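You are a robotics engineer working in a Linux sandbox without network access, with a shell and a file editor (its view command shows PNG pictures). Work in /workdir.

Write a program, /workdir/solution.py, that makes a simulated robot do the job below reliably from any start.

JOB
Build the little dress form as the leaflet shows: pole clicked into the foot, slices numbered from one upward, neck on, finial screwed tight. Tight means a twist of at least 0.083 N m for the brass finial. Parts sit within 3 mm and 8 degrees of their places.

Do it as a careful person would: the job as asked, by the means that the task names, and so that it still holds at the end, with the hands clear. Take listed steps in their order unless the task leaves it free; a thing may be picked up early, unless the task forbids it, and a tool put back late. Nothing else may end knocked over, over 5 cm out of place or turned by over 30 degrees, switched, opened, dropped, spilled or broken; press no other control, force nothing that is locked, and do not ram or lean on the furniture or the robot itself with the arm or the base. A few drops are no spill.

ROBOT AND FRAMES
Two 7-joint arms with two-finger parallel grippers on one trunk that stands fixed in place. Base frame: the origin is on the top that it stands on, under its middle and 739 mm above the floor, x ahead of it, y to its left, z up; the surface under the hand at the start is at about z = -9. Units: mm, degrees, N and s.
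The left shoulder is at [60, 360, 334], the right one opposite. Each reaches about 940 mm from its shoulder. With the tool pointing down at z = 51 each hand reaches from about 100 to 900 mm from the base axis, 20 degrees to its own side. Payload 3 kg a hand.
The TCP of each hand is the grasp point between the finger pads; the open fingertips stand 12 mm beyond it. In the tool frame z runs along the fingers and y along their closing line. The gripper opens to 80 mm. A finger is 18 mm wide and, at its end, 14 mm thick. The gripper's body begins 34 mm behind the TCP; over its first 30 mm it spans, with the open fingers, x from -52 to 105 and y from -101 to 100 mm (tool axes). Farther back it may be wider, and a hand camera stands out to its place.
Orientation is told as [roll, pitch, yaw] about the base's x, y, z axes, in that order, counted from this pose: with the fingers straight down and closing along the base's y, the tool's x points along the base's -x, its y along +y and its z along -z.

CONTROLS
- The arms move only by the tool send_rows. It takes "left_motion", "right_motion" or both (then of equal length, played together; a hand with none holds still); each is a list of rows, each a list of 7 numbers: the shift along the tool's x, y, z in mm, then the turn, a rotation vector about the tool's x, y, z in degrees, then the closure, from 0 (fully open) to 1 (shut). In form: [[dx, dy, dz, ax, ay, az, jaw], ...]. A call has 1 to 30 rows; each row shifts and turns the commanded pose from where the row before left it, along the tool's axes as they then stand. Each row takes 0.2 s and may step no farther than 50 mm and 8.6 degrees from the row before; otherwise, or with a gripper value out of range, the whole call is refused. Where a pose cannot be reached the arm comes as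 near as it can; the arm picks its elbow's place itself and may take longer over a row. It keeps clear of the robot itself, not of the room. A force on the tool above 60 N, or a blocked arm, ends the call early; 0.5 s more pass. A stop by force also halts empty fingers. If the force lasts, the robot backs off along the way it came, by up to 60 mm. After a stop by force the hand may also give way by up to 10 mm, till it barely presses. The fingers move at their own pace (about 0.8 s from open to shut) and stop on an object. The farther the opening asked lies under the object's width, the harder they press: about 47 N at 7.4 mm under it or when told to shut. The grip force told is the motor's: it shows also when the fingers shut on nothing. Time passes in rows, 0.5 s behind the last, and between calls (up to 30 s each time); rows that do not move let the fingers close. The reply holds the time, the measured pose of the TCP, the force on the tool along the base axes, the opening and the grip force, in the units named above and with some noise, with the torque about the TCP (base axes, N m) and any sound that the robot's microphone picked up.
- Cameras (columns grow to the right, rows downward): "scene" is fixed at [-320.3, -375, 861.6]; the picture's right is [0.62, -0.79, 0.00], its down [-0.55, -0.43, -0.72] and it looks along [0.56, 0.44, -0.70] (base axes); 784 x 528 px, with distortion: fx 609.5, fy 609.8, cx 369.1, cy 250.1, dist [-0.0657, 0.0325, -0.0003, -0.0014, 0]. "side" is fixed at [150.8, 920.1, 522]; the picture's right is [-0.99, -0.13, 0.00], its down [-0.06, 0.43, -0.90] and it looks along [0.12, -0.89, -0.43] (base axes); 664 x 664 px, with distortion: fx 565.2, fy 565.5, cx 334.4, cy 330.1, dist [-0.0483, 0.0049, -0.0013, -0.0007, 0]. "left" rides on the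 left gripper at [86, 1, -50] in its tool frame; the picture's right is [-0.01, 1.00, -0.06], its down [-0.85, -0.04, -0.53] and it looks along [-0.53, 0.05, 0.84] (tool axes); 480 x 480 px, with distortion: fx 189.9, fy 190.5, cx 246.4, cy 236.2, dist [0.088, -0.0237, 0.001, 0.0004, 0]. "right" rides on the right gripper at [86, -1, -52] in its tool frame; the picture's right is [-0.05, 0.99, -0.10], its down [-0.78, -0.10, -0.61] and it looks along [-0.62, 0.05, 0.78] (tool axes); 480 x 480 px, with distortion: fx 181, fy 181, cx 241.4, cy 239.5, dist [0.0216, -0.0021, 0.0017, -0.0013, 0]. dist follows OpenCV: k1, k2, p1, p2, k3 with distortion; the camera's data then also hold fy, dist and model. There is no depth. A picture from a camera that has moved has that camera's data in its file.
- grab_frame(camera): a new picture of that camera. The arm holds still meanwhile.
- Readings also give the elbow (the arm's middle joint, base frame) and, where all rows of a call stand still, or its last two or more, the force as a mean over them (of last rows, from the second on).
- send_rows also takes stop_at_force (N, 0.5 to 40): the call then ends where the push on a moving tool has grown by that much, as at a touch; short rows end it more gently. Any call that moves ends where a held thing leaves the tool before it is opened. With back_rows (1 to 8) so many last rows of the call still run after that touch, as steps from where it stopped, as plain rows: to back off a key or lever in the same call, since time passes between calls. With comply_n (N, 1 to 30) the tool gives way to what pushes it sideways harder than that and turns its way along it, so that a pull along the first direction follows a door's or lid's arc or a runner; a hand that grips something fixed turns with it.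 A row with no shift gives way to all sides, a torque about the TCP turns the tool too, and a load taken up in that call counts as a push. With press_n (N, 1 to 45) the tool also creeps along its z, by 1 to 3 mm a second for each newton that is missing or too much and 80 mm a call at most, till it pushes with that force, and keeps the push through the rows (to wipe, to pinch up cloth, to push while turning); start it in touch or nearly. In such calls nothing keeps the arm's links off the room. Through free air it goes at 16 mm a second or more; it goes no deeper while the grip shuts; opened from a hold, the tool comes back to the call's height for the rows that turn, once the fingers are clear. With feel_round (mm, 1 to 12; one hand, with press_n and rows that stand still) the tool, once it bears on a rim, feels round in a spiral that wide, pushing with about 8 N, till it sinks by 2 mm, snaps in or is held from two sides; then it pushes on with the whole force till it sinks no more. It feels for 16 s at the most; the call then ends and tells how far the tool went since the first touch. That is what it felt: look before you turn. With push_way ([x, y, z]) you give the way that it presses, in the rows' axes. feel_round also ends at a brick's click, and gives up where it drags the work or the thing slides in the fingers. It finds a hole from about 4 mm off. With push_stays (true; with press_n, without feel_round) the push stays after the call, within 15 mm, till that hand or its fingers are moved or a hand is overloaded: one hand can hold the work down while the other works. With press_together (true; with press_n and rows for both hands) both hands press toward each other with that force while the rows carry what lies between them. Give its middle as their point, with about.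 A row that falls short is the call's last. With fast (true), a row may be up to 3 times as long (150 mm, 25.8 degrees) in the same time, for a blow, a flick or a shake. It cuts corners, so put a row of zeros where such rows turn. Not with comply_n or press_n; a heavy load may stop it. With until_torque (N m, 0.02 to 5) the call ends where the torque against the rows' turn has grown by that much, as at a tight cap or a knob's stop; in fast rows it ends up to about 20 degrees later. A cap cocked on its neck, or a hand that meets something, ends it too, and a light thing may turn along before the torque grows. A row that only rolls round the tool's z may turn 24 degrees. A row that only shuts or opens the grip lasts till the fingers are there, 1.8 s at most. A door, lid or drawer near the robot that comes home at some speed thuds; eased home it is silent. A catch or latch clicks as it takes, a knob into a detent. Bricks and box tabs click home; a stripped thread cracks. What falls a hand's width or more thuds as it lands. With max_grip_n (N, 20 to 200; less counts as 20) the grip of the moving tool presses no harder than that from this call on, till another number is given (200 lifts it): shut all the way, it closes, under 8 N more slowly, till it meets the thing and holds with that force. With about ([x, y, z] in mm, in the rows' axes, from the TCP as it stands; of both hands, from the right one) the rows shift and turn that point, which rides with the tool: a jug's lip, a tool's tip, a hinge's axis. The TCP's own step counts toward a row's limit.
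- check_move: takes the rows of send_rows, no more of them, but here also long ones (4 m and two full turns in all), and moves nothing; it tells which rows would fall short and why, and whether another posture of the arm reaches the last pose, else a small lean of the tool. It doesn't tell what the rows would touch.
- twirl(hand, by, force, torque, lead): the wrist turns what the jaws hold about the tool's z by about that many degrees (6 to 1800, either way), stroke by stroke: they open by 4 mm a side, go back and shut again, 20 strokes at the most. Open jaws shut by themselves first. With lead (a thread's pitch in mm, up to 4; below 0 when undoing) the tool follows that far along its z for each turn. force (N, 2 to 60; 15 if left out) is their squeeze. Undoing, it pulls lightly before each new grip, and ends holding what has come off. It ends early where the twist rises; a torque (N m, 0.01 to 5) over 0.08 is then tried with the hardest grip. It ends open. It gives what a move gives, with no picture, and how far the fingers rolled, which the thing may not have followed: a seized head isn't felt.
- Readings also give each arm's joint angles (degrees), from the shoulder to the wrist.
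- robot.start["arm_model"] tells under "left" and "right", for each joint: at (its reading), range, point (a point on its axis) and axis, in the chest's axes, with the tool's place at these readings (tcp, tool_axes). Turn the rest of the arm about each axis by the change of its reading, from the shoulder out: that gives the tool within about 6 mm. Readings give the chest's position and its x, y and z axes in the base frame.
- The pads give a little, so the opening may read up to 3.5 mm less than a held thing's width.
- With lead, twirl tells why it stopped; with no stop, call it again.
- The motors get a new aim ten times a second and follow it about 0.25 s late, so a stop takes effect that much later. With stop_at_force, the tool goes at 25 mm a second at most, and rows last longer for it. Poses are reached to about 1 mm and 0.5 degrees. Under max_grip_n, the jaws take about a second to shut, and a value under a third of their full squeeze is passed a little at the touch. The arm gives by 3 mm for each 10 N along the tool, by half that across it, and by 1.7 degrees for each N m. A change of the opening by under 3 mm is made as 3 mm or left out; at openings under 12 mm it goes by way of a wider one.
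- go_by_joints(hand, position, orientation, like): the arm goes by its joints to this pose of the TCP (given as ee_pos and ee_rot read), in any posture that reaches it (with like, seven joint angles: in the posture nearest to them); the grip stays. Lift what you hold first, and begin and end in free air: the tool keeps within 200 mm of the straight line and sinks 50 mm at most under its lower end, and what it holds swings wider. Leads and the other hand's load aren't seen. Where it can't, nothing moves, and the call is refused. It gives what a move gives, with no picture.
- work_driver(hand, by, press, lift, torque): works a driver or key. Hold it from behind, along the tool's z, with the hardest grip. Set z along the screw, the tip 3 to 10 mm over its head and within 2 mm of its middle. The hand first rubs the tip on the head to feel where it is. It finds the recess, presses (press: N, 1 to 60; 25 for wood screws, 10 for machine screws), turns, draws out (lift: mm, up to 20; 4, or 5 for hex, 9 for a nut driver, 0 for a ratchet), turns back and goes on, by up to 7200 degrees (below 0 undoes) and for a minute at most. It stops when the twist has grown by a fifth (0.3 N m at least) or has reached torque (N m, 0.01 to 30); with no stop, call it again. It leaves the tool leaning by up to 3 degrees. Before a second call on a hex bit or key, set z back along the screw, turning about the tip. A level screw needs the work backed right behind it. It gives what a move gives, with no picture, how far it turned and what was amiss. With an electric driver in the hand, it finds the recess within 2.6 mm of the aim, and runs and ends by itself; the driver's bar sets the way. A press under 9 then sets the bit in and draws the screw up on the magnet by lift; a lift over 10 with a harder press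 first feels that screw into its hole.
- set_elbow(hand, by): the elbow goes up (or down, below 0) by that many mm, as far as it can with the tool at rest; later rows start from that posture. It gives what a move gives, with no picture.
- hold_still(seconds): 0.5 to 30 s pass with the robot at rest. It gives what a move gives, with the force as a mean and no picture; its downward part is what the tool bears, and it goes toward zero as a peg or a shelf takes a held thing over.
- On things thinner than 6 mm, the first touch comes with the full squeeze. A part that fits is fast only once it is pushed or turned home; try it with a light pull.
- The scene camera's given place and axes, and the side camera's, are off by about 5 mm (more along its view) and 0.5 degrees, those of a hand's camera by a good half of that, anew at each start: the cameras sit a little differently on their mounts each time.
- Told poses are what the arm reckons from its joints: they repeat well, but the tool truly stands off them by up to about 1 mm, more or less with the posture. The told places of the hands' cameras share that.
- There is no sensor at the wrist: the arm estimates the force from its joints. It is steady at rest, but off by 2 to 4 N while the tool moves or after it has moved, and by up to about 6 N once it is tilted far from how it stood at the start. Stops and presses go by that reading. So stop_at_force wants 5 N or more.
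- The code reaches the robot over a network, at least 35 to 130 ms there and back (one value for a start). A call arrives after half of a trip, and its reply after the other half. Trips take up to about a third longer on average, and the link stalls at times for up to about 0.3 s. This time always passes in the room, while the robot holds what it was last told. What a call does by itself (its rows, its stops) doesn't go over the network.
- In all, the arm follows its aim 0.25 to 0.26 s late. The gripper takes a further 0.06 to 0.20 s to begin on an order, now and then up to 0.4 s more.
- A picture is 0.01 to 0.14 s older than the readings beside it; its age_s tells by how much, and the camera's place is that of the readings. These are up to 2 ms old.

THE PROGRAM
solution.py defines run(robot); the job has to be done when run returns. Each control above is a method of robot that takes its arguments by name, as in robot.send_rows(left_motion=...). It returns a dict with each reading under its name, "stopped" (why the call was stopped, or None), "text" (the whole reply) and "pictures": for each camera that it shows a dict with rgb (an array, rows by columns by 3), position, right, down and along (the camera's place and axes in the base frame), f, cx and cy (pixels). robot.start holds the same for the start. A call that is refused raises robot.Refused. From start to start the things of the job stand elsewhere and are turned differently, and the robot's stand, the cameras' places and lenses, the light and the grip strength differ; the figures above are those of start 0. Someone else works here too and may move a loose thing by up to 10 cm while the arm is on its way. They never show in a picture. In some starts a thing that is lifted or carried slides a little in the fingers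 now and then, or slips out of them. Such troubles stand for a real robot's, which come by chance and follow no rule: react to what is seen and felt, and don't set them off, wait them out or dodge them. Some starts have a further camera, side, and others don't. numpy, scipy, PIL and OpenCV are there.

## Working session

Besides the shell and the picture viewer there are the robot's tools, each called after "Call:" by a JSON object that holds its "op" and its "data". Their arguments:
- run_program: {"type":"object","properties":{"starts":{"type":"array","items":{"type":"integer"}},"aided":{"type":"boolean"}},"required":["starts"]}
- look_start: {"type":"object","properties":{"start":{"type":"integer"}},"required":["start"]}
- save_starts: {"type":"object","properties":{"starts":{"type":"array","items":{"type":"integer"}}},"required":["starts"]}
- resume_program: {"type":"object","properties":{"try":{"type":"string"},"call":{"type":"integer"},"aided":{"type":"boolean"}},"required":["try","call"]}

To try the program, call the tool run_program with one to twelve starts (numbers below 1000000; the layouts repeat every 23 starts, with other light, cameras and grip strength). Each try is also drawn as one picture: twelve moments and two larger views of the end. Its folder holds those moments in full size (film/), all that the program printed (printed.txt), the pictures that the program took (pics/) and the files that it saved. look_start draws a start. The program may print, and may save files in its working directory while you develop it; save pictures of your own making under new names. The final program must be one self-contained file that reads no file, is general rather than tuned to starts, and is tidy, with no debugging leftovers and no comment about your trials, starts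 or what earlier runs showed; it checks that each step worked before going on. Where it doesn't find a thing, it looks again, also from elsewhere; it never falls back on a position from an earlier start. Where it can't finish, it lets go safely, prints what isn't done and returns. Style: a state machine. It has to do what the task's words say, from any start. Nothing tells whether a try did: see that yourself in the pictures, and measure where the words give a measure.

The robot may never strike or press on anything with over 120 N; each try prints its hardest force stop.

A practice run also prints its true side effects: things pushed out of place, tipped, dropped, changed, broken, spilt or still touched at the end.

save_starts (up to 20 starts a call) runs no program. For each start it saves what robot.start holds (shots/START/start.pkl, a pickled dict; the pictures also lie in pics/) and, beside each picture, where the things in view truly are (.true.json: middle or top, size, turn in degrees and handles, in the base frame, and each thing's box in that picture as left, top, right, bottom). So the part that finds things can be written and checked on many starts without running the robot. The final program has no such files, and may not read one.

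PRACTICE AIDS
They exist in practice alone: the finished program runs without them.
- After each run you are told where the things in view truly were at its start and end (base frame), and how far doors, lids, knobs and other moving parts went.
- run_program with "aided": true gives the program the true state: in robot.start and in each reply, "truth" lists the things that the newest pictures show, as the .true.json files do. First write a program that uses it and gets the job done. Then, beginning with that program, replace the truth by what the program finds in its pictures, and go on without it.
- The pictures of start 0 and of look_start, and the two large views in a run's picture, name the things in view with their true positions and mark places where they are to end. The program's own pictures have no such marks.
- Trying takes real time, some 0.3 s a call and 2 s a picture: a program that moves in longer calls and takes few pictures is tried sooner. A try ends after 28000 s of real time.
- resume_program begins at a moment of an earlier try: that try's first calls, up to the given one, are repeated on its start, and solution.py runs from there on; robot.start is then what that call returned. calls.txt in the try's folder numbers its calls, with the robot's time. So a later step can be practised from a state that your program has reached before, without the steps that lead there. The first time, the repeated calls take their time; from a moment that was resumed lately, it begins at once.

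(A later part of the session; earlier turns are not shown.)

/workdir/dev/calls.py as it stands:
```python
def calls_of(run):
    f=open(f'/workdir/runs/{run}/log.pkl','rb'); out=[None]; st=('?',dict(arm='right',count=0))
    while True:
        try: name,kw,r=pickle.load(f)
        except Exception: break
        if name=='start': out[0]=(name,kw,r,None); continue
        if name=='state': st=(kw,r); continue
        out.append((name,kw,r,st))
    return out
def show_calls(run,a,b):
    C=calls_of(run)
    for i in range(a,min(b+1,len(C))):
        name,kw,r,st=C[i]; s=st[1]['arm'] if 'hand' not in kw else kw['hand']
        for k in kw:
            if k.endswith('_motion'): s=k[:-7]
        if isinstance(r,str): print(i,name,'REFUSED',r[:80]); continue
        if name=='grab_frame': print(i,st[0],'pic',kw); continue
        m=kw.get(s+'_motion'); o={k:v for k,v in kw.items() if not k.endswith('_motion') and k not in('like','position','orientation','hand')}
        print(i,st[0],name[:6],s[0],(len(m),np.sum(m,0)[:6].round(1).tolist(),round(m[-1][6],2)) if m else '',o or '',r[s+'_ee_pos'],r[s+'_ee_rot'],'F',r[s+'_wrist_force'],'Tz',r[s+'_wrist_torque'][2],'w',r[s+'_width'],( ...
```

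Call:
{"op": "run_program", "data": {"starts": [1132,1133,1134,1135,1136,1137,1138,1139,1140,1141,1142,1143]}}

```text
start 1132: the program ran to its end; ended at 630 s after 397 calls; force stops 0; side effects: none; picture: runs/075_start1132/film.png
truly, at the start (base frame, mm): iron foot middle [307.0, 14.0, 25.0], turned -3.0 degrees; number one slice middle [318.0, -149.0, 5.0], turned 116.0 degrees; number two slice middle [219.0, 213.0, 4.0], turned -68.0 degrees; number three slice middle [188.0, -55.0, 5.0], turned 86.0 degrees; number four slice middle [444.0, 29.0, 5.0], turned 82.0 degrees; number five slice middle [360.0, 224.0, 5.0], turned 136.0 degrees; number six slice middle [215.0, -251.0, 5.0], turned 22.0 degrees; number seven slice middle [393.0, 142.0, 5.0], turned -112.0 degrees; number eight slice middle [418.0, -277.0, 5.0], turned -64.0 degrees; wooden neck middle [312.0, 322.0, 6.0], turned -63.0 degrees; flat pole middle [411.0, -100.0, 85.0], turned 81.0 degrees; brass finial middle [447.0, 311.0, 12.0], turned 13.0 degrees; leaflet middle [601.0, -25.0, 125.0], turned -99.0 degrees; blue work board middle [339.0, 16.0, 7.0], turned -99.0 degrees
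truly, at the end (base frame, mm): iron foot middle [306.0, 16.0, 25.0], turned -26.0 degrees; number one slice middle [306.0, 16.0, 60.0], turned 155.0 degrees; number two slice middle [306.0, 16.0, 75.0], turned 154.0 degrees; number three slice middle [306.0, 16.0, 90.0], turned -26.0 degrees; number four slice middle [306.0, 16.0, 104.0], turned -29.0 degrees; number five slice middle [307.0, 16.0, 119.0], turned 155.0 degrees; number six slice middle [306.0, 16.0, 134.0], turned -26.0 degrees; number seven slice middle [306.0, 16.0, 149.0], turned 154.0 degrees; number eight slice middle [306.0, 16.0, 164.0], turned -26.0 degrees; wooden neck middle [306.0, 16.0, 180.0], turned -27.0 degrees; flat pole middle [306.0, 16.0, 115.0], turned 154.0 degrees; brass finial middle [306.0, 16.0, 205.0], turned 151.0 degrees
The finial has taken a twist of at least 0.43 N m.
The dress form is built.

start 1133: the program ran to its end; ended at 699 s after 435 calls; force stops 0; side effects: none; picture: runs/075_start1133/film.png
truly, at the start (base frame, mm): iron foot middle [285.0, -44.0, 24.0], turned 6.0 degrees; number one slice middle [168.0, -106.0, 4.0], turned 135.0 degrees; number two slice middle [183.0, 235.0, 3.0], turned 114.0 degrees; number three slice middle [180.0, -271.0, 4.0], turned -145.0 degrees; number four slice middle [441.0, 144.0, 4.0], turned 68.0 degrees; number five slice middle [426.0, 287.0, 4.0], turned -80.0 degrees; number six slice middle [328.0, 190.0, 4.0], turned -165.0 degrees; number seven slice middle [306.0, -177.0, 4.0], turned -150.0 degrees; number eight slice middle [392.0, -282.0, 4.0], turned -172.0 degrees; wooden neck middle [237.0, 116.0, 5.0], turned 178.0 degrees; flat pole middle [373.0, -117.0, 84.0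], turned 82.0 degrees; brass finial middle [234.0, 314.0, 11.0], turned 73.0 degrees; leaflet middle [561.0, -38.0, 124.0], turned -98.0 degrees; blue work board middle [299.0, -3.0, 5.0], turned -98.0 degrees
truly, at the end (base frame, mm): iron foot middle [285.0, -44.0, 24.0], turned 6.0 degrees; number one slice middle [285.0, -44.0, 58.0], turned -174.0 degrees; number two slice middle [285.0, -44.0, 73.0], turned 5.0 degrees; number three slice middle [285.0, -43.0, 88.0], turned -175.0 degrees; number four slice middle [285.0, -43.0, 103.0], turned 6.0 degrees; number five slice middle [285.0, -44.0, 118.0], turned -175.0 degrees; number six slice middle [285.0, -44.0, 133.0], turned -175.0 degrees; number seven slice middle [285.0, -44.0, 148.0], turned -174.0 degrees; number eight slice middle [285.0, -44.0, 163.0], turned -174.0 degrees; wooden neck middle [285.0, -44.0, 179.0], turned -174.0 degrees; flat pole middle [285.0, -44.0, 114.0], turned -174.0 degrees; brass finial middle [285.0, -44.0, 203.0], turned 137.0 degrees
INSPECT: the neck is not to be seen in its place
The finial has taken a twist of at least 0.25 N m.
The dress form is built.

start 1134: the program ran to its end; ended at 614 s after 373 calls; force stops 0; side effects: none; picture: runs/075_start1134/film.png
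truly, at the start (base frame, mm): iron foot middle [307.0, 40.0, 26.0], turned -170.0 degrees; number one slice middle [276.0, 342.0, 5.0], turned 60.0 degrees; number two slice middle [208.0, 218.0, 4.0], turned -52.0 degrees; number three slice middle [179.0, -4.0, 3.0], turned 53.0 degrees; number four slice middle [460.0, 181.0, 5.0], turned -128.0 degrees; number five slice middle [345.0, 195.0, 5.0], turned 109.0 degrees; number six slice middle [286.0, -239.0, 5.0], turned 53.0 degrees; number seven slice middle [430.0, 83.0, 5.0], turned 13.0 degrees; number eight slice middle [462.0, -284.0, 5.0], turned -9.0 degrees; wooden neck middle [349.0, 286.0, 6.0], turned 134.0 degrees; flat pole middle [428.0, -97.0, 90.0], turned 84.0 degrees; brass finial middle [492.0, 289.0, 12.0], turned 50.0 degrees; leaflet middle [609.0, -12.0, 124.0], turned -97.0 degrees; blue work board middle [346.0, 23.0, 7.0], turned -96.0 degrees; orange t-shirt middle [374.0, 540.0, 22.0], its own corners (two of the hem, then the upper outer ends) [[384.0, 505.0, -2.0], [390.0, 531.0, -8.0], [465.0, 588.0, -8.0], [270.0, 524.0, -8.0]], the middle of its top edge [361.0, 585.0, -7.0], 21% lying open
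truly, at the end (base frame, mm): iron foot middle [308.0, 40.0, 26.0], turned -170.0 degrees; number one slice middle [308.0, 40.0, 63.0], turned 10.0 degrees; number two slice middle [307.0, 40.0, 79.0], turned -170.0 degrees; number three slice middle [307.0, 40.0, 95.0], turned 10.0 degrees; number four slice middle [308.0, 40.0, 110.0], turned -170.0 degrees; number five slice middle [308.0, 40.0, 126.0], turned -170.0 degrees; number six slice middle [308.0, 40.0, 142.0], turned -173.0 degrees; number seven slice middle [308.0, 40.0, 158.0], turned 10.0 degrees; number eight slice middle [308.0, 40.0, 174.0], turned 10.0 degrees; wooden neck middle [308.0, 40.0, 191.0], turned -169.0 degrees; flat pole middle [308.0, 40.0, 122.0], turned -170.0 degrees; brass finial middle [308.0, 40.0, 217.0], turned -85.0 degrees
FETCH: slice 1 is not where it was
The finial has taken a twist of at least 0.15 N m.
The dress form is built.

start 1135: the program ran to its end; ended at 756 s after 468 calls; force stops 0; side effects: none; picture: runs/075_start1135/film.png
truly, at the start (base frame, mm): iron foot middle [319.0, -173.0, 30.0], turned 97.0 degrees; number one slice middle [301.0, -433.0, 11.0], turned -165.0 degrees; number two slice middle [269.0, -29.0, 11.0], turned -153.0 degrees; number three slice middle [138.0, -161.0, 5.0], turned 48.0 degrees; number four slice middle [502.0, 149.0, 9.0], turned -53.0 degrees; number five slice middle [437.0, -164.0, 11.0], turned 178.0 degrees; number six slice middle [341.0, -289.0, 11.0], turned -96.0 degrees; number seven slice middle [412.0, 4.0, 11.0], turned -170.0 degrees; number eight slice middle [457.0, -404.0, 11.0], turned 176.0 degrees; wooden neck middle [424.0, 162.0, 12.0], turned 83.0 degrees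; flat pole middle [426.0, -254.0, 90.0], turned -92.0 degrees; brass finial middle [207.0, 158.0, 15.0], turned -2.0 degrees; leaflet middle [594.0, -145.0, 130.0], turned -93.0 degrees; blue work board middle [340.0, -150.0, 12.0], turned -92.0 degrees
truly, at the end (base frame, mm): iron foot middle [320.0, -172.0, 30.0], turned 96.0 degrees; number one slice middle [320.0, -172.0, 64.0], turned 98.0 degrees; number two slice middle [320.0, -172.0, 79.0], turned 95.0 degrees; number three slice middle [319.0, -172.0, 94.0], turned 97.0 degrees; number four slice middle [320.0, -172.0, 109.0], turned -84.0 degrees; number five slice middle [320.0, -172.0, 123.0], turned -86.0 degrees; number six slice middle [320.0, -172.0, 138.0], turned -83.0 degrees; number seven slice middle [320.0, -172.0, 153.0], turned 99.0 degrees; number eight slice middle [320.0, -172.0, 168.0], turned 96.0 degrees; wooden neck middle [320.0, -172.0, 183.0], turned 95.0 degrees; flat pole middle [320.0, -172.0, 119.0], turned -84.0 degrees; brass finial middle [320.0, -172.0, 207.0], turned -133.0 degrees; leaflet middle [594.0, -145.0, 130.0], turned -93.0 degrees; orange t-shirt middle [324.0, 372.0, 28.0], its own corners (two of the hem, then the upper outer ends) [[336.0, 338.0, 4.0], [340.0, 365.0, -1.0], [410.0, 427.0, -1.0], [221.0, 347.0, -1.0]], the middle of its top edge [307.0, 416.0, 0.0], 21% lying open
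FETCH: the pole did not come up
LINE_UP: the left arm was stopped on its way: stopped (left hand): the held thing left the tool; the commanded pose is now the measured one
The finial has taken a twist of at least 0.20 N m.
The dress form is built.

start 1136: the program ran to its end; ended at 778 s after 453 calls; force stops 0; side effects: none; picture: runs/075_start1136/film.png
truly, at the start (base frame, mm): iron foot middle [382.0, -170.0, 26.0], turned -92.0 degrees; number one slice middle [446.0, 27.0, 6.0], turned 91.0 degrees; number two slice middle [265.0, -166.0, 6.0], turned 117.0 degrees; number three slice middle [229.0, 67.0, 6.0], turned 104.0 degrees; number four slice middle [383.0, 218.0, 1.0], turned -24.0 degrees; number five slice middle [381.0, -287.0, 6.0], turned -14.0 degrees; number six slice middle [369.0, -36.0, 6.0], turned -115.0 degrees; number seven slice middle [406.0, -413.0, 6.0], turned -3.0 degrees; number eight slice middle [559.0, -432.0, 5.0], turned 19.0 degrees; wooden neck middle [453.0, 104.0, 7.0], turned 129.0 degrees; flat pole middle [476.0, -249.0, 86.0], turned -86.0 degrees; brass finial middle [281.0, 173.0, 11.0], turned -40.0 degrees; leaflet middle [636.0, -98.0, 126.0], turned -84.0 degrees; blue work board middle [375.0, -156.0, 8.0], turned -84.0 degrees
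truly, at the end (base frame, mm): iron foot middle [383.0, -169.0, 26.0], turned -93.0 degrees; number one slice middle [384.0, -169.0, 61.0], turned 87.0 degrees; number two slice middle [384.0, -170.0, 76.0], turned 88.0 degrees; number three slice middle [383.0, -169.0, 91.0], turned 88.0 degrees; number four slice middle [383.0, -169.0, 106.0], turned 88.0 degrees; number five slice middle [383.0, -170.0, 120.0], turned 89.0 degrees; number six slice middle [383.0, -169.0, 135.0], turned -92.0 degrees; number seven slice middle [383.0, -169.0, 150.0], turned 87.0 degrees; number eight slice middle [384.0, -169.0, 166.0], turned 87.0 degrees; wooden neck middle [383.0, -169.0, 182.0], turned -93.0 degrees; flat pole middle [383.0, -169.0, 116.0], turned -93.0 degrees; brass finial middle [383.0, -169.0, 206.0], turned -20.0 degrees
FETCH: slice 8 did not come up
INSPECT: the neck is not to be seen in its place
The finial has taken a twist of at least 0.14 N m.
The dress form is built.

start 1137: the program ran to its end; ended at 697 s after 413 calls; force stops 0; side effects: none; picture: runs/075_start1137/film.png
truly, at the start (base frame, mm): iron foot middle [330.0, -15.0, 27.0], turned -97.0 degrees; number one slice middle [223.0, -326.0, 6.0], turned 18.0 degrees; number two slice middle [200.0, 169.0, 5.0], turned 18.0 degrees; number three slice middle [356.0, -258.0, 7.0], turned -83.0 degrees; number four slice middle [357.0, 349.0, 4.0], turned -52.0 degrees; number five slice middle [430.0, 9.0, 7.0], turned 129.0 degrees; number six slice middle [176.0, -116.0, 7.0], turned -28.0 degrees; number seven slice middle [312.0, 131.0, 7.0], turned 65.0 degrees; number eight slice middle [304.0, -121.0, 7.0], turned -67.0 degrees; wooden neck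 middle [471.0, 291.0, 8.0], turned -26.0 degrees; flat pole middle [390.0, -119.0, 87.0], turned -105.0 degrees; brass finial middle [245.0, 277.0, 13.0], turned -9.0 degrees; leaflet middle [587.0, -56.0, 126.0], turned -99.0 degrees
truly, at the end (base frame, mm): iron foot middle [331.0, -15.0, 27.0], turned -97.0 degrees; number one slice middle [331.0, -15.0, 61.0], turned 80.0 degrees; number two slice middle [331.0, -16.0, 76.0], turned -97.0 degrees; number three slice middle [331.0, -15.0, 92.0], turned 83.0 degrees; number four slice middle [331.0, -15.0, 107.0], turned -98.0 degrees; number five slice middle [331.0, -15.0, 122.0], turned 83.0 degrees; number six slice middle [331.0, -15.0, 137.0], turned 84.0 degrees; number seven slice middle [330.0, -16.0, 152.0], turned 84.0 degrees; number eight slice middle [331.0, -16.0, 167.0], turned 83.0 degrees; wooden neck middle [331.0, -16.0, 183.0], turned 83.0 degrees; flat pole middle [331.0, -15.0, 118.0], turned -97.0 degrees; brass finial middle [331.0, -15.0, 207.0], turned -60.0 degrees
FETCH: slice 2 is not where it was
The finial has taken a twist of at least 0.43 N m.
The dress form is built.

start 1138: the program ran to its end; ended at 771 s after 465 calls; force stops 0; side effects: none; picture: runs/075_start1138/film.png
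truly, at the start (base frame, mm): iron foot middle [343.0, -45.0, 27.0], turned -171.0 degrees; number one slice middle [334.0, 76.0, 6.0], turned 137.0 degrees; number two slice middle [204.0, 91.0, 6.0], turned -121.0 degrees; number three slice middle [196.0, -92.0, 4.0], turned -113.0 degrees; number four slice middle [396.0, 290.0, 6.0], turned -101.0 degrees; number five slice middle [450.0, -6.0, 6.0], turned -115.0 degrees; number six slice middle [383.0, -226.0, 6.0], turned 121.0 degrees; number seven slice middle [523.0, -337.0, 6.0], turned -112.0 degrees; number eight slice middle [276.0, -320.0, 6.0], turned 44.0 degrees; wooden neck middle [454.0, 175.0, 7.0], turned 111.0 degrees; flat pole middle [462.0, -162.0, 91.0], turned 95.0 degrees; brass finial middle [412.0, 183.0, 13.0], turned 108.0 degrees; leaflet middle [622.0, -43.0, 125.0], turned -84.0 degrees; blue work board middle [358.0, -62.0, 8.0], turned -85.0 degrees; orange t-shirt middle [271.0, 443.0, 23.0], its own corners (two of the hem, then the upper outer ends) [[288.0, 411.0, -1.0], [289.0, 438.0, -6.0], [350.0, 510.0, -7.0], [173.0, 405.0, -6.0]], the middle of its top edge [249.0, 485.0, -6.0], 21% lying open
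truly, at the end (base frame, mm): iron foot middle [343.0, -45.0, 27.0], turned -172.0 degrees; number one slice middle [342.0, -46.0, 64.0], turned -172.0 degrees; number two slice middle [342.0, -45.0, 80.0], turned -172.0 degrees; number three slice middle [343.0, -46.0, 96.0], turned -172.0 degrees; number four slice middle [342.0, -46.0, 112.0], turned -172.0 degrees; number five slice middle [342.0, -46.0, 127.0], turned -171.0 degrees; number six slice middle [343.0, -46.0, 143.0], turned -172.0 degrees; number seven slice middle [342.0, -46.0, 159.0], turned 8.0 degrees; number eight slice middle [343.0, -46.0, 175.0], turned 6.0 degrees; wooden neck middle [343.0, -45.0, 192.0], turned -173.0 degrees; flat pole middle [343.0, -45.0, 123.0], turned -172.0 degrees; brass finial middle [343.0, -45.0, 218.0], turned 54.0 degrees
FETCH: slice 8 did not come up
LINE_UP: the right arm was stopped on its way: stopped (right hand): the held thing left the tool; the commanded pose is now the measured one
The finial has taken a twist of at least 0.42 N m.
The dress form is built.

start 1139: the program ran to its end; ended at 771 s after 459 calls; force stops 0; side effects: none; picture: runs/075_start1139/film.png
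truly, at the start (base frame, mm): iron foot middle [304.0, -76.0, 25.0], turned -106.0 degrees; number one slice middle [334.0, 72.0, 4.0], turned -162.0 degrees; number two slice middle [230.0, 216.0, 4.0], turned 135.0 degrees; number three slice middle [197.0, -84.0, 4.0], turned 46.0 degrees; number four slice middle [413.0, 166.0, 4.0], turned -101.0 degrees; number five slice middle [440.0, -33.0, 4.0], turned 28.0 degrees; number six slice middle [261.0, -222.0, 4.0], turned 152.0 degrees; number seven slice middle [204.0, -383.0, 4.0], turned -139.0 degrees; number eight slice middle [410.0, -393.0, 4.0], turned 133.0 degrees; wooden neck middle [364.0, 248.0, 5.0], turned 55.0 degrees; flat pole middle [400.0, -184.0, 87.0], turned 84.0 degrees; brass finial middle [195.0, 59.0, 11.0], turned 4.0 degrees; leaflet middle [590.0, -78.0, 123.0], turned -99.0 degrees; blue work board middle [320.0, -68.0, 6.0], turned -96.0 degrees
truly, at the end (base frame, mm): iron foot middle [303.0, -77.0, 25.0], turned -114.0 degrees; number one slice middle [302.0, -77.0, 60.0], turned 66.0 degrees; number two slice middle [303.0, -78.0, 76.0], turned 67.0 degrees; number three slice middle [303.0, -78.0, 91.0], turned -114.0 degrees; number four slice middle [303.0, -78.0, 107.0], turned -114.0 degrees; number five slice middle [303.0, -77.0, 122.0], turned 66.0 degrees; number six slice middle [303.0, -77.0, 137.0], turned -114.0 degrees; number seven slice middle [302.0, -78.0, 153.0], turned -114.0 degrees; number eight slice middle [302.0, -77.0, 168.0], turned 66.0 degrees; wooden neck middle [303.0, -77.0, 185.0], turned -115.0 degrees; flat pole middle [303.0, -77.0, 118.0], turned 66.0 degrees; brass finial middle [303.0, -77.0, 210.0], turned -96.0 degrees
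DRAG: no hand can get at the pole
FETCH: the fingers missed the neck
INSPECT: the neck is not to be seen in its place
The finial has taken a twist of at least 0.12 N m.
The dress form is built.

start 1140: the program ran to its end; ended at 986 s after 643 calls; force stops 0; side effects: none; picture: runs/075_start1140/film.png
truly, at the start (base frame, mm): iron foot middle [289.0, 6.0, 32.0], turned -179.0 degrees; number one slice middle [376.0, -186.0, 11.0], turned -156.0 degrees; number two slice middle [370.0, 328.0, 11.0], turned 165.0 degrees; number three slice middle [162.0, -4.0, 11.0], turned 179.0 degrees; number four slice middle [447.0, 188.0, 11.0], turned -167.0 degrees; number five slice middle [226.0, 352.0, 11.0], turned 132.0 degrees; number six slice middle [165.0, -146.0, 11.0], turned -124.0 degrees; number seven slice middle [320.0, 178.0, 11.0], turned 100.0 degrees; number eight slice middle [400.0, -312.0, 11.0], turned 73.0 degrees; wooden neck middle [300.0, 277.0, 12.0], turned 12.0 degrees; flat pole middle [393.0, -96.0, 96.0], turned 81.0 degrees; brass finial middle [463.0, 338.0, 18.0], turned -42.0 degrees; leaflet middle [592.0, 19.0, 130.0], turned -98.0 degrees; orange t-shirt middle [365.0, 547.0, 28.0], its own corners (two of the hem, then the upper outer ends) [[373.0, 511.0, 4.0], [380.0, 538.0, -2.0], [457.0, 591.0, -2.0], [260.0, 535.0, -2.0]], the middle of its top edge [353.0, 593.0, -1.0], 21% lying open; blue work board middle [316.0, 27.0, 13.0], turned -99.0 degrees
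truly, at the end (base frame, mm): iron foot middle [290.0, 5.0, 32.0], turned -179.0 degrees; number one slice middle [290.0, 5.0, 69.0], turned -180.0 degrees; number two slice middle [290.0, 5.0, 85.0], turned 179.0 degrees; number three slice middle [290.0, 6.0, 101.0], turned -180.0 degrees; number four slice middle [290.0, 6.0, 117.0], turned -179.0 degrees; number five slice middle [290.0, 6.0, 132.0], turned -179.0 degrees; number six slice middle [290.0, 5.0, 148.0], turned -179.0 degrees; number seven slice middle [290.0, 5.0, 164.0], turned 2.0 degrees; number eight slice middle [290.0, 5.0, 180.0], turned 1.0 degrees; wooden neck middle [290.0, 5.0, 197.0], turned 1.0 degrees; flat pole middle [290.0, 5.0, 128.0], turned -179.0 degrees; brass finial middle [290.0, 5.0, 223.0], turned 175.0 degrees
TIGHTEN: the finial does not get tight
The finial has taken a twist of at least 0.22 N m.
The dress form is built.

start 1141: the program ran to its end; ended at 722 s after 473 calls; force stops 0; side effects: none; picture: runs/075_start1141/film.png
truly, at the start (base frame, mm): iron foot middle [357.0, 131.0, 33.0], turned -100.0 degrees; number one slice middle [368.0, 24.0, 13.0], turned -18.0 degrees; number two slice middle [242.0, 251.0, 13.0], turned -130.0 degrees; number three slice middle [227.0, 91.0, 13.0], turned 35.0 degrees; number four slice middle [493.0, 450.0, 13.0], turned -113.0 degrees; number five slice middle [453.0, 242.0, 13.0], turned -166.0 degrees; number six slice middle [297.0, -136.0, 13.0], turned -100.0 degrees; number seven slice middle [377.0, 251.0, 13.0], turned 83.0 degrees; number eight slice middle [461.0, -114.0, 13.0], turned 161.0 degrees; wooden neck middle [456.0, 375.0, 14.0], turned 29.0 degrees; flat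 pole middle [446.0, 19.0, 95.0], turned 87.0 degrees; brass finial middle [266.0, 409.0, 20.0], turned 8.0 degrees; leaflet middle [624.0, 117.0, 132.0], turned -93.0 degrees; blue work board middle [359.0, 129.0, 14.0], turned -93.0 degrees; orange t-shirt middle [351.0, 651.0, 30.0], its own corners (two of the hem, then the upper outer ends) [[363.0, 616.0, 6.0], [367.0, 643.0, 1.0], [439.0, 704.0, 1.0], [248.0, 628.0, 1.0]], the middle of its top edge [335.0, 695.0, 1.0], 21% lying open
truly, at the end (base frame, mm): iron foot middle [356.0, 131.0, 33.0], turned -114.0 degrees; number one slice middle [357.0, 131.0, 69.0], turned 66.0 degrees; number two slice middle [356.0, 131.0, 84.0], turned -114.0 degrees; number three slice middle [357.0, 131.0, 99.0], turned 68.0 degrees; number four slice middle [356.0, 131.0, 114.0], turned -112.0 degrees; number five slice middle [356.0, 131.0, 130.0], turned 67.0 degrees; number six slice middle [356.0, 131.0, 145.0], turned -112.0 degrees; number seven slice middle [356.0, 131.0, 160.0], turned 68.0 degrees; number eight slice middle [356.0, 131.0, 176.0], turned 68.0 degrees; wooden neck middle [357.0, 131.0, 192.0], turned 68.0 degrees; flat pole middle [356.0, 131.0, 125.0], turned 67.0 degrees; brass finial middle [356.0, 131.0, 217.0], turned -96.0 degrees
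The finial has taken a twist of at least 0.17 N m.
The dress form is built.

start 1142: the program ran to its end; ended at 612 s after 389 calls; force stops 0; side effects: none; picture: runs/075_start1142/film.png
truly, at the start (base frame, mm): iron foot middle [354.0, -55.0, 24.0], turned -75.0 degrees; number one slice middle [356.0, -398.0, 2.0], turned -96.0 degrees; number two slice middle [368.0, 94.0, 4.0], turned 142.0 degrees; number three slice middle [252.0, 102.0, 4.0], turned -178.0 degrees; number four slice middle [325.0, 291.0, 4.0], turned 125.0 degrees; number five slice middle [474.0, -54.0, 4.0], turned 52.0 degrees; number six slice middle [248.0, -155.0, 4.0], turned 134.0 degrees; number seven slice middle [389.0, -157.0, 4.0], turned -1.0 degrees; number eight slice middle [496.0, -328.0, 4.0], turned -81.0 degrees; wooden neck middle [242.0, 257.0, 5.0], turned 116.0 degrees; flat pole middle [466.0, -138.0, 86.0], turned 95.0 degrees; brass finial middle [440.0, 295.0, 11.0], turned -153.0 degrees; leaflet middle [630.0, -18.0, 123.0], turned -86.0 degrees; orange t-shirt middle [294.0, 478.0, 21.0], its own corners (two of the hem, then the upper outer ends) [[310.0, 445.0, -3.0], [311.0, 473.0, -8.0], [374.0, 542.0, -9.0], [195.0, 443.0, -8.0]], the middle of its top edge [272.0, 520.0, -8.0], 21% lying open; blue work board middle [366.0, -39.0, 5.0], turned -86.0 degrees
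truly, at the end (base frame, mm): iron foot middle [353.0, -54.0, 24.0], turned -83.0 degrees; number one slice middle [352.0, -54.0, 60.0], turned -83.0 degrees; number two slice middle [353.0, -54.0, 75.0], turned 97.0 degrees; number three slice middle [353.0, -54.0, 91.0], turned 97.0 degrees; number four slice middle [353.0, -54.0, 106.0], turned 98.0 degrees; number five slice middle [353.0, -54.0, 121.0], turned -82.0 degrees; number six slice middle [353.0, -54.0, 137.0], turned 99.0 degrees; number seven slice middle [353.0, -54.0, 152.0], turned -82.0 degrees; number eight slice middle [353.0, -53.0, 168.0], turned 97.0 degrees; wooden neck middle [353.0, -54.0, 184.0], turned 96.0 degrees; flat pole middle [353.0, -54.0, 117.0], turned 96.0 degrees; brass finial middle [353.0, -54.0, 209.0], turned 3.0 degrees
The finial has taken a twist of at least 0.47 N m.
The dress form is built.

start 1143: the program ran to its end; ended at 673 s after 427 calls; force stops 0; side effects: none; picture: runs/075_start1143/film.png
truly, at the start (base frame, mm): iron foot middle [319.0, -82.0, 26.0], turned -96.0 degrees; number one slice middle [409.0, -375.0, 7.0], turned -40.0 degrees; number two slice middle [263.0, 154.0, 7.0], turned -37.0 degrees; number three slice middle [438.0, -11.0, 7.0], turned 113.0 degrees; number four slice middle [228.0, 221.0, 7.0], turned 18.0 degrees; number five slice middle [436.0, 121.0, 7.0], turned -78.0 degrees; number six slice middle [207.0, -143.0, 7.0], turned 48.0 degrees; number seven slice middle [314.0, -207.0, 7.0], turned 106.0 degrees; number eight slice middle [291.0, -425.0, 5.0], turned 48.0 degrees; wooden neck middle [479.0, 163.0, 8.0], turned 50.0 degrees; flat pole middle [389.0, -196.0, 86.0],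 turned 82.0 degrees; brass finial middle [389.0, 266.0, 8.0], turned 177.0 degrees; leaflet middle [589.0, -78.0, 126.0], turned -96.0 degrees; blue work board middle [316.0, -83.0, 8.0], turned -98.0 degrees; orange t-shirt middle [354.0, 449.0, 24.0], its own corners (two of the hem, then the upper outer ends) [[364.0, 414.0, 0.0], [370.0, 441.0, -5.0], [445.0, 498.0, -5.0], [250.0, 432.0, -5.0]], the middle of its top edge [341.0, 495.0, -5.0], 21% lying open
truly, at the end (base frame, mm): iron foot middle [319.0, -82.0, 26.0], turned -97.0 degrees; number one slice middle [319.0, -82.0, 61.0], turned -94.0 degrees; number two slice middle [319.0, -82.0, 75.0], turned -94.0 degrees; number three slice middle [319.0, -83.0, 90.0], turned -98.0 degrees; number four slice middle [319.0, -82.0, 105.0], turned -97.0 degrees; number five slice middle [318.0, -82.0, 120.0], turned -97.0 degrees; number six slice middle [319.0, -83.0, 135.0], turned -97.0 degrees; number seven slice middle [319.0, -82.0, 150.0], turned -96.0 degrees; number eight slice middle [319.0, -82.0, 164.0], turned 84.0 degrees; wooden neck middle [318.0, -82.0, 180.0], turned 83.0 degrees; flat pole middle [319.0, -82.0, 116.0], turned 83.0 degrees; brass finial middle [319.0, -82.0, 204.0], turned -66.0 degrees
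FETCH: slice 3 did not come up
FETCH: slice 3 did not come up
The finial has taken a twist of at least 0.19 N m.
The dress form is built.
```

View /workdir/runs/075_start1140/film.png

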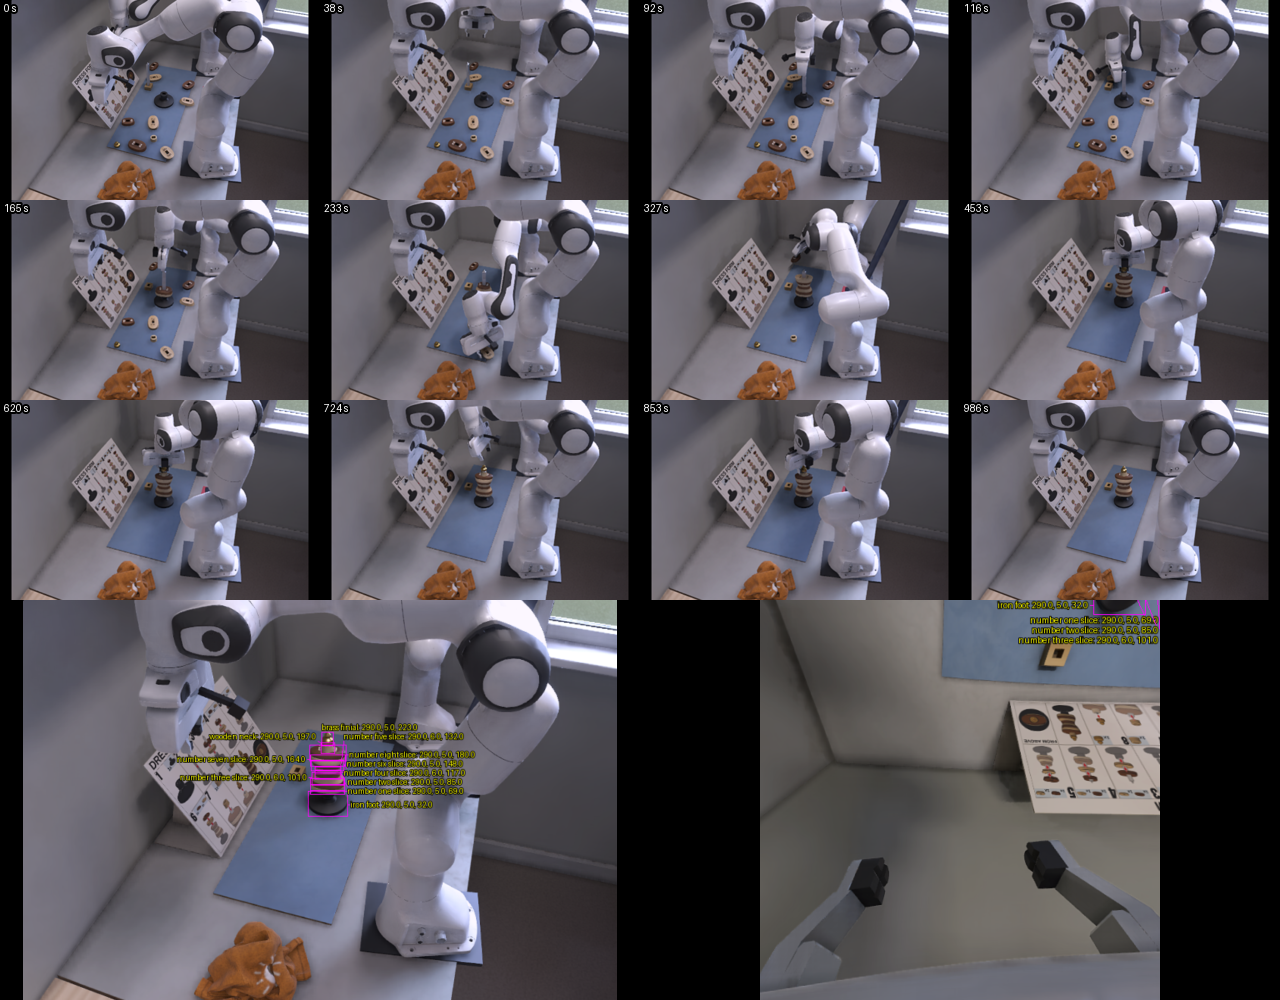

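```bash
cd /workdir && ls runs/075_start1140 && head -c 1500 runs/075_start1140/calls.txt; echo; echo ...; sed -n 340,420p runs/075_start1140/calls.txt | cut -c1-260
```

```text
calls.txt
film
film.png
pics
printed.txt
solution.py
1 1.6 s send_rows
2 3.5 s send_rows
3 5.5 s go_by_joints
4 7.2 s go_by_joints
5 8.4 s send_rows
6 10.7 s go_by_joints
7 10.8 s grab_frame
8 12.6 s go_by_joints
9 12.7 s grab_frame
10 16.9 s go_by_joints
11 17.0 s grab_frame
12 19.8 s go_by_joints
13 19.9 s grab_frame
14 23.1 s go_by_joints
15 23.2 s grab_frame
16 27.1 s go_by_joints
17 29.1 s send_rows
18 31.4 s go_by_joints
19 31.5 s grab_frame
20 33.8 s go_by_joints
21 34.0 s grab_frame
22 38.3 s go_by_joints
23 38.5 s grab_frame
24 41.4 s go_by_joints
25 41.5 s grab_frame
26 45.4 s go_by_joints
27 45.6 s grab_frame
28 69.2 s send_rows
29 72.8 s go_by_joints
30 72.9 s grab_frame
31 73.9 s send_rows
32 75.8 s send_rows
33 77.2 s send_rows
34 79.2 s send_rows
35 80.4 s send_rows
36 81.9 s send_rows
37 82.9 s send_rows
38 83.0 s grab_frame
39 84.2 s go_by_joints
40 86.8 s go_by_joints
41 86.9 s grab_frame
42 88.0 s send_rows
43 88.9 s send_rows
44 89.7 s send_rows
45 90.6 s send_rows
46 91.4 s send_rows
47 92.2 s send_rows
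48 95.0 s send_rows
49 96.2 s send_rows
50 97.7 s send_rows
51 99.1 s send_rows
52 100.6 s send_rows
53 102.0 s send_rows
54 103.4 s send_rows
55 103.6 s grab_frame
56 105.7 s send_rows
57 106.7 s go_by_joints
58 108.7 s go_by_joints
59 108.8 s grab_frame
60 109.9 s send_rows
61 111.8 s send_rows
62 113.2 s send_rows
63 115.2 s send_rows
64 116.4 s send_rows
65 117.9 s send_rows
66 118.9 s send_rows
67 119.0 s grab_frame
68 121.0 s go_by_joints
69 122.8 s go_by_joints
70 123.0 s grab_frame
71 124.5 s send_ro
...
340 510.7 s send_rows
341 511.7 s send_rows
342 513.5 s send_rows
343 514.8 s send_rows
344 515.6 s send_rows
345 516.4 s send_rows
346 517.3 s send_rows
347 518.7 s send_rows
348 520.1 s send_rows
349 521.0 s send_rows
350 522.0 s send_rows
351 524.0 s send_rows
352 525.2 s send_rows
353 526.1 s send_rows
354 527.0 s send_rows
355 527.8 s send_rows
356 529.2 s send_rows
357 530.6 s send_rows
358 531.5 s send_rows
359 532.5 s send_rows
360 534.4 s send_rows
361 535.6 s send_rows
362 536.5 s send_rows
363 537.3 s send_rows
364 538.1 s send_rows
365 539.5 s send_rows
366 540.9 s send_rows
367 541.8 s send_rows
368 542.8 s send_rows
369 544.6 s send_rows
370 545.8 s send_rows
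371 546.7 s send_rows
372 547.5 s send_rows
373 548.4 s send_rows
374 549.8 s send_rows
375 551.4 s send_rows
376 552.2 s send_rows
377 553.3 s send_rows
378 555.1 s send_rows
379 556.4 s send_rows
380 557.2 s send_rows
381 558.0 s send_rows
382 558.9 s send_rows
383 560.3 s send_rows
384 561.8 s send_rows
385 562.6 s send_rows
386 563.7 s send_rows
387 565.5 s send_rows
388 566.7 s send_rows
389 567.5 s send_rows
390 568.4 s send_rows
391 569.2 s send_rows
392 570.7 s send_rows
393 572.1 s send_rows
394 573.0 s send_rows
395 574.0 s send_rows
396 575.8 s send_rows
397 577.0 s send_rows
398 577.9 s send_rows
399 578.7 s send_rows
400 579.5 s send_rows
401 581.0 s send_rows
402 582.6 s send_rows
403 583.4 s send_rows
404 584.5 s send_rows
405 586.3 s send_rows
406 587.5 s send_rows
407 588.3 s send_rows
408 589.2 s send_rows
409 590.0 s send_rows
410 591.4 s send_rows
411 592.9 s send_rows
412 593.7 s send_rows
413 594.8 s send_rows
414 596.6 s send_rows
415 597.9 s send_rows
416 598.7 s send_rows
417 599.5 s send_rows
418 600.4 s send_rows
419 601.8 s send_rows
420 603.4 s send_rows
```

```bash
cd /workdir && cat dev/vt.py; cat dev/mkresume.py; cat dev/deploy.sh; cat dev/one_part.py; cat py
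```

```text
import sys; sys.path.insert(0,'/workdir/dev')
from sol import *
import sol, pickle, time
from data import load, key, surveys
def eyes_of(st): return {s:Eye(st['pictures'][s],tool_pose(st[s+'_ee_pos'],st[s+'_ee_rot'])) for s in ('left','right')}
def views_of(d,eyes=None):
    eyes=eyes or eyes_of(d['start'])
    return [View(p,eyes[s],v.get('opening',80)) for v in d['views'] for s,p in v['pictures'].items()]
def true_bodies(T):
    sc=T['board']['size'][0]/656 if 'board' in T else T['pole']['size'][2]/167.2
    B={}
    for k,t in T.items():
        if k not in SHAPES or k in ('board','leaflet'): continue
        z=t['foot_top_z'][0] if t['tilt']<1 else t['centre'][2]-SHAPES[k].height*sc/2
        B[k]=Body(k,SHAPES[k],pose([*t['centre'][:2],z],(0,0,t['yaw'])),sc)
    B['holder']=Body('holder',SHAPES['holder'],moved(B['pole'].T,(0,0,-4)),sc)
    return B
def draw(view,bodies,centre=None,half=60,size=300,others=(),dots=True):
    c=view.project(np.array(centre,float))[0] if centre is not None else np.array([240,240.])
    k=size/(2*half); M=np.array([[k,0,size/2-k*c[0]],[0,k,size/2-k*c[1]]])
    im=cv2.warpAffine(view.image.astype('u1'),M,(size,size),flags=cv2.INTER_CUBIC)
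    for b in bodies if dots else []:
        e=Edges(view,b,[*bodies,*others])
        if not len(e): continue
        pts,px,n,_=e.geometry(view,b); off,tr=e.match(view,px,n,2)
        for p,o,t in zip(px@M[:,:2].T+M[:,2],off,tr):
            cv2.circle(im,tuple((p*8).astype(int)),6,(0,255,0) if abs(o)<.8 and t>.3 else (255,0,0),-1,cv2.LINE_AA,3)
    return im
def near(view,b,size=300,**kw):
    c=b.world(np.array([0,0,b.shape.height/2])); r=norm(b.shape.points-[0,0,b.shape.height/2],axis=1).max()
    half=1.25*r*view.focal[0]/max(30,(c-view.place)@view.T[:3,2])
    return draw(view,[b],c,half,size,**kw)
def save(ims,cols,name='a'):
    ims=list(ims)+[ims[0]*0]*(-len(ims)%cols)
    cv2.imwrite(f'/workdir/pics/{name}.png',np.vstack([np.hstack(ims[i:i+cols]) for i in range(0,len(ims),cols)])[...,::-1])
def label(im,t):
    cv2.putText(im,str(t),(3,14),0,.45,(255,255,0),1,cv2.LINE_AA); return im
def close(run='014_start35'):
    d=pickle.load(open(f'/workdir/runs/{run}/close.pkl','rb')); V=views_of(d); B=true_bodies(d['T'])
    return d,V,B
def near_views(V,b,n=3):
    c=b.world(np.array([[0,0,b.shape.height*(.9 if b.name=='pole' else .5)]]))
    return sorted([v for v in V if v.shows(c)[0] and np.abs(v.project(c)[0]-240).max()<190],key=lambda v:norm(v.place-c))[:n]
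def stock(V,verbose=False):
    room=Room([np.array([60,360,334.]),np.array([60,-360,334.])])
    board=find_board(V); room.furnish(board.T,board.scale)
    foot=room.things['foot']=find_foot(V,room)
    T=board.T@pose(HOLDER_ON_BOARD*board.scale,(0,0,90))
    room.things['holder']=Body('holder',SHAPES['holder'],T,board.scale)
    room.things['pole']=Body('pole',SHAPES['pole'],moved(T,(0,0,4)),board.scale)
    room.things['leaflet']=find_leaflet(V,room)
    room.things.update(find_parts(V,room,[*SLICES,'neck','finial']))
    bs=[board]+[b for k,b in room.things.items() if k!='leaflet']
    q=fit(bs,V,[LOOSE if tilt_of(b.T)>.5 else LEVEL for b in bs],calibrate=True,reaches=(3,3,2,2,1.5))
    room.furnish(board.T,board.scale)
    return room,{b.name:x for b,x in zip(bs,q)}
def report(s,room,q,T):
    bad=[];E=[]
    for k in [*SLICES,'neck','finial','foot','pole','leaflet']:
        b=room.things.get(k); t=T[k]
        if b is None: bad.append(f'{k} MISSING'); continue
        c=b.world(np.array([96.5,0,0] if k=='leaflet' else [0,0,b.shape.height/2])); e=c-t['centre']; dy=wrap(yaw_of(b.T)-t['yaw']-90*(k=='leaflet'),180)*(k!='finial')
        if k=='leaflet': e[2]=0
        E.append(e[2])
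        if norm(e[:2])>(1.3 if k!='leaflet' else 5) or abs(e[2])>2.5 or abs(dy)>2.5 or abs(tilt_of(b.T)-t['tilt'])>2.5: bad.append(f"{k} {e.round(1)} yaw {dy:.1f} tilt {tilt_of(b.T):.0f}/{t['tilt']}")
    print(s,'dz %.1f'%np.median(E),'q',np.array([q.get(k,0) for k in [*SLICES,'neck','finial','foot','pole']]),bad)
exec(open('/workdir/dev/aid.py').read())
class Fake:
    def __init__(s,st): s.start=st
def layout_room(s):
    import json,glob
    st=pickle.load(open(f'/workdir/shots/{s}/start.pkl','rb')); T={}
    for f in glob.glob(f'/workdir/shots/{s}/pics/*.true.json'):
        for t in json.load(open(f))['things']: T[key_(t['name'])]=t
    for k in surveys():
        if k%23==s: d=load(k); T=d['T']; st=d['start']
    link,room,L,R=make_arms(Fake(st)); true_room(room,T)
    for a in (L,R): link.readings[a.side+'_joint angles']=a.park_q
    return link,room,L,R,T
def why(arm,q,opening):
    m,r,l=arm.chain.cover(q,arm.hand(opening)); mv=l>=2; out=[]
    for b in arm.room.stand+arm.room.around+list(arm.room.things.values()):
        g=b.gap(m[:,mv],(r+8*(l<6))[mv]); i=np.unravel_index(g.argmin(),g.shape); out.append((round(g.min()),b.name,int(l[mv][i[1]]),m[:,mv][i].round().tolist()))
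    th,sz,tl=arm.other.chain.cover(arm.other.park_q[None],HAND_ROUGH)
    ap=cdist(m.reshape(-1,3),th[0]).reshape(len(q),len(r),-1)-r[:,None]-sz; i=np.unravel_index(ap.argmin(),ap.shape); out.append((round(ap.min()-10),'other',int(l[i[1]]),int(tl[i[2]])))
    far,near=l>=5,l<=1; own=norm(m[:,far,None]-m[:,None,near],axis=-1)-r[far,None]-r[near]; out.append((round(own.min()-10),'own'))
    return sorted(out,key=lambda x:x[0])[:2]
def unpack(r):
    r=dict(r); r['pictures']={k:{**p,'rgb':cv2.imdecode(p['rgb'],1)} for k,p in r.get('pictures',{}).items()}
    return r
def read_log(run):
    """list of pictures: dict(state, part, view, snap (state at its start), after (next state's snap), truth, call)"""
    import glob
    f=open(glob.glob(f'/workdir/runs/{run}/log.pkl')[0],'rb'); out=[]; rd={}; n=0; pend=[]
    while True:
        try: name,kw,r=pickle.load(f)
        except Exception: break
        if name=='start': st=unpack(r); rd.update(r); continue
        if name=='state':
            for p in pend: p['after']=r
            pend=[]; state,snap=kw,r; continue
        n+=1
        if isinstance(r,str): continue
        if name!='grab_frame': rd.update(r); continue
        side=kw['camera']; out.append(dict(state=state,part=ORDER[min(snap['count'],10)],snap=snap,after=snap,raw=r,side=side,width=rd[side+'_width'],call=n,start=st,k=len(pend),truth={key_(t['name']):t for t in r.get('truth',[])})); pend.append(out[-1])
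    return out
def view_of(p,eye=None):
    if eye is None:
        eye=eyes_of(p['start'])[p['side']]; i=p['side']=='right'; eye.error=p['after']['eyes'][i].copy(); eye.cast=p['after']['casts'][i]
    return View(unpack(p['raw'])['pictures'][p['side']],eye,p['width'])
def thing_of(snap,k):
    T,sc=snap['things'][k]; return Body(k,form_shape(snap['count']) if k=='form' else SHAPES[k],T.copy(),sc)
def held_of(snap): return Body(snap['held'][0],SHAPES[snap['held'][0]],snap['held'][1].copy(),snap['scale'])
def hs(b):
    H=DOWN@b.T; return np.r_[H[:3,3],Rotation.from_matrix(H[:3,:3]).as_euler('xyz',degrees=True)].round(1)
exec(open('/workdir/dev/calls.py').read())
def tours(run):
    """list of surveys: list of picture records"""
    P=[p for p in read_log(run) if p['state']=='survey']; out=[]
    for p in P:
        if p['k']==0: out.append([])
        out[-1].append(p)
    return out
def tour_views(S,after=False):
    eyes=eyes_of(S[0]['start']); sn=S[0]['after' if after else 'snap']
    for i,s in enumerate(('left','right')): eyes[s].error=sn['eyes'][i].copy(); eyes[s].cast=sn['casts'][i]
    T={}
    for p in S: T.update(p['truth'])
    return [view_of(p,eyes[p['side']]) for p in S],T
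def new_room(): return Room([np.array([60,360,334.]),np.array([60,-360,334.])])
exec(open('/workdir/dev/state.py').read())
def clean_pics(run):
    import glob,json
    out=[]
    for f in sorted(glob.glob(f'/workdir/runs/{run}/pics/*.json')):
        p=json.load(open(f)); p['rgb']=cv2.imread(f[:-4]+'png')[...,::-1].copy(); n,s=f.split('/')[-1][:-5].split('_'); out.append((int(n),s,p))
    return [o for o in out if o[0]>0]
def clean_views(run,a=0,b=10,eyes=None):
    st=pickle.load(open(f"/workdir/shots/{run.split('start')[1]}/start.pkl",'rb')); eyes=eyes or eyes_of(st)
    return [View(p,eyes[s],80) for n,s,p in clean_pics(run)[a:b]]
# ./py RUN CALL STATE < dev/mkresume.py  -> dev/res.py
import base64
run,call,state=sys.argv[1],int(sys.argv[2]),sys.argv[3]
C=calls_of(run); st=dict(C[0][2]); st['pictures']={k:{a:b for a,b in p.items() if a!='rgb'} for k,p in st['pictures'].items()}; st.pop('truth',None)
name,snap=C[call+1][3]; rd={}
for c in C[1:call+1]:
    if not isinstance(c[2],str) and c[0]!='grab_frame': rd={k:v for k,v in c[2].items() if k not in('pictures','truth')}
print('snapshot of',name,'count',snap['count'],'first call of it:',min(i for i in range(1,len(C)) if C[i][3][1] is snap))
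open('/workdir/dev/res.py','w').write(f'''
import base64
_ST,_SNAP,_RD=pickle.loads(base64.b64decode({base64.b64encode(pickle.dumps((st,snap,rd)))!r}))
def restore(robot):
    spy=Spy(robot); spy.start=_ST; spy.n={call}; spy.put(('start',{{}},{{**_ST,'pictures':{{k:{{**p,'rgb':cv2.imencode('.png',np.zeros((2,2,3),'u1'))[1]}} for k,p in _ST['pictures'].items()}}}}))
    b=Builder(spy); s=_SNAP; b.link.readings.update(_RD); b.count=s['count']; b.surveys=s['surveys']; b.way=s['way']
    b.room.furnish(s['board'],s['scale'])
    b.room.things={{k:Body(k,form_shape(b.count) if k=='form' else SHAPES[k],T,sc) for k,(T,sc) in s['things'].items() if not isinstance(k,tuple)}}
    for a,e,c,(aim,o) in zip(b.arms,s['eyes'],s['casts'],s['aims']): a.eye.error,a.eye.cast,a.aim,a.opening=e,c,aim,o
    b.arm=b.arms[s['arm']=='right']
    if s['held']: b.arm.held=Body(s['held'][0],SHAPES[s['held'][0]],s['held'][1],s['scale'])
    return b
def run(robot):
    try: restore(robot).run(State.{state})
    except Exception: print(traceback.format_exc())
''')
#!/bin/sh
cd /workdir; cat src/*.py dev/wrap.py "$@" > solution.py; python3 -m py_compile solution.py && wc -l solution.py

_next=Builder.next_part
def next_part(self):
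    _next(self); return State.DONE
Builder.next_part=next_part
Builder.PATIENCE=12
#!/bin/sh
# dev helper: build, then run python code from stdin with the dev tools loaded
cd /workdir; rm -f pics/a.png; dev/build.sh
{ echo "import sys; sys.path.insert(0,'/workdir/dev')"; echo "from vt import *"; echo "np.set_printoptions(precision=2,suppress=True,linewidth=170)"; cat; } > /tmp/t_$$.py
OMP_NUM_THREADS=1 OPENBLAS_NUM_THREADS=1 python3 /tmp/t_$$.py "$@"
```

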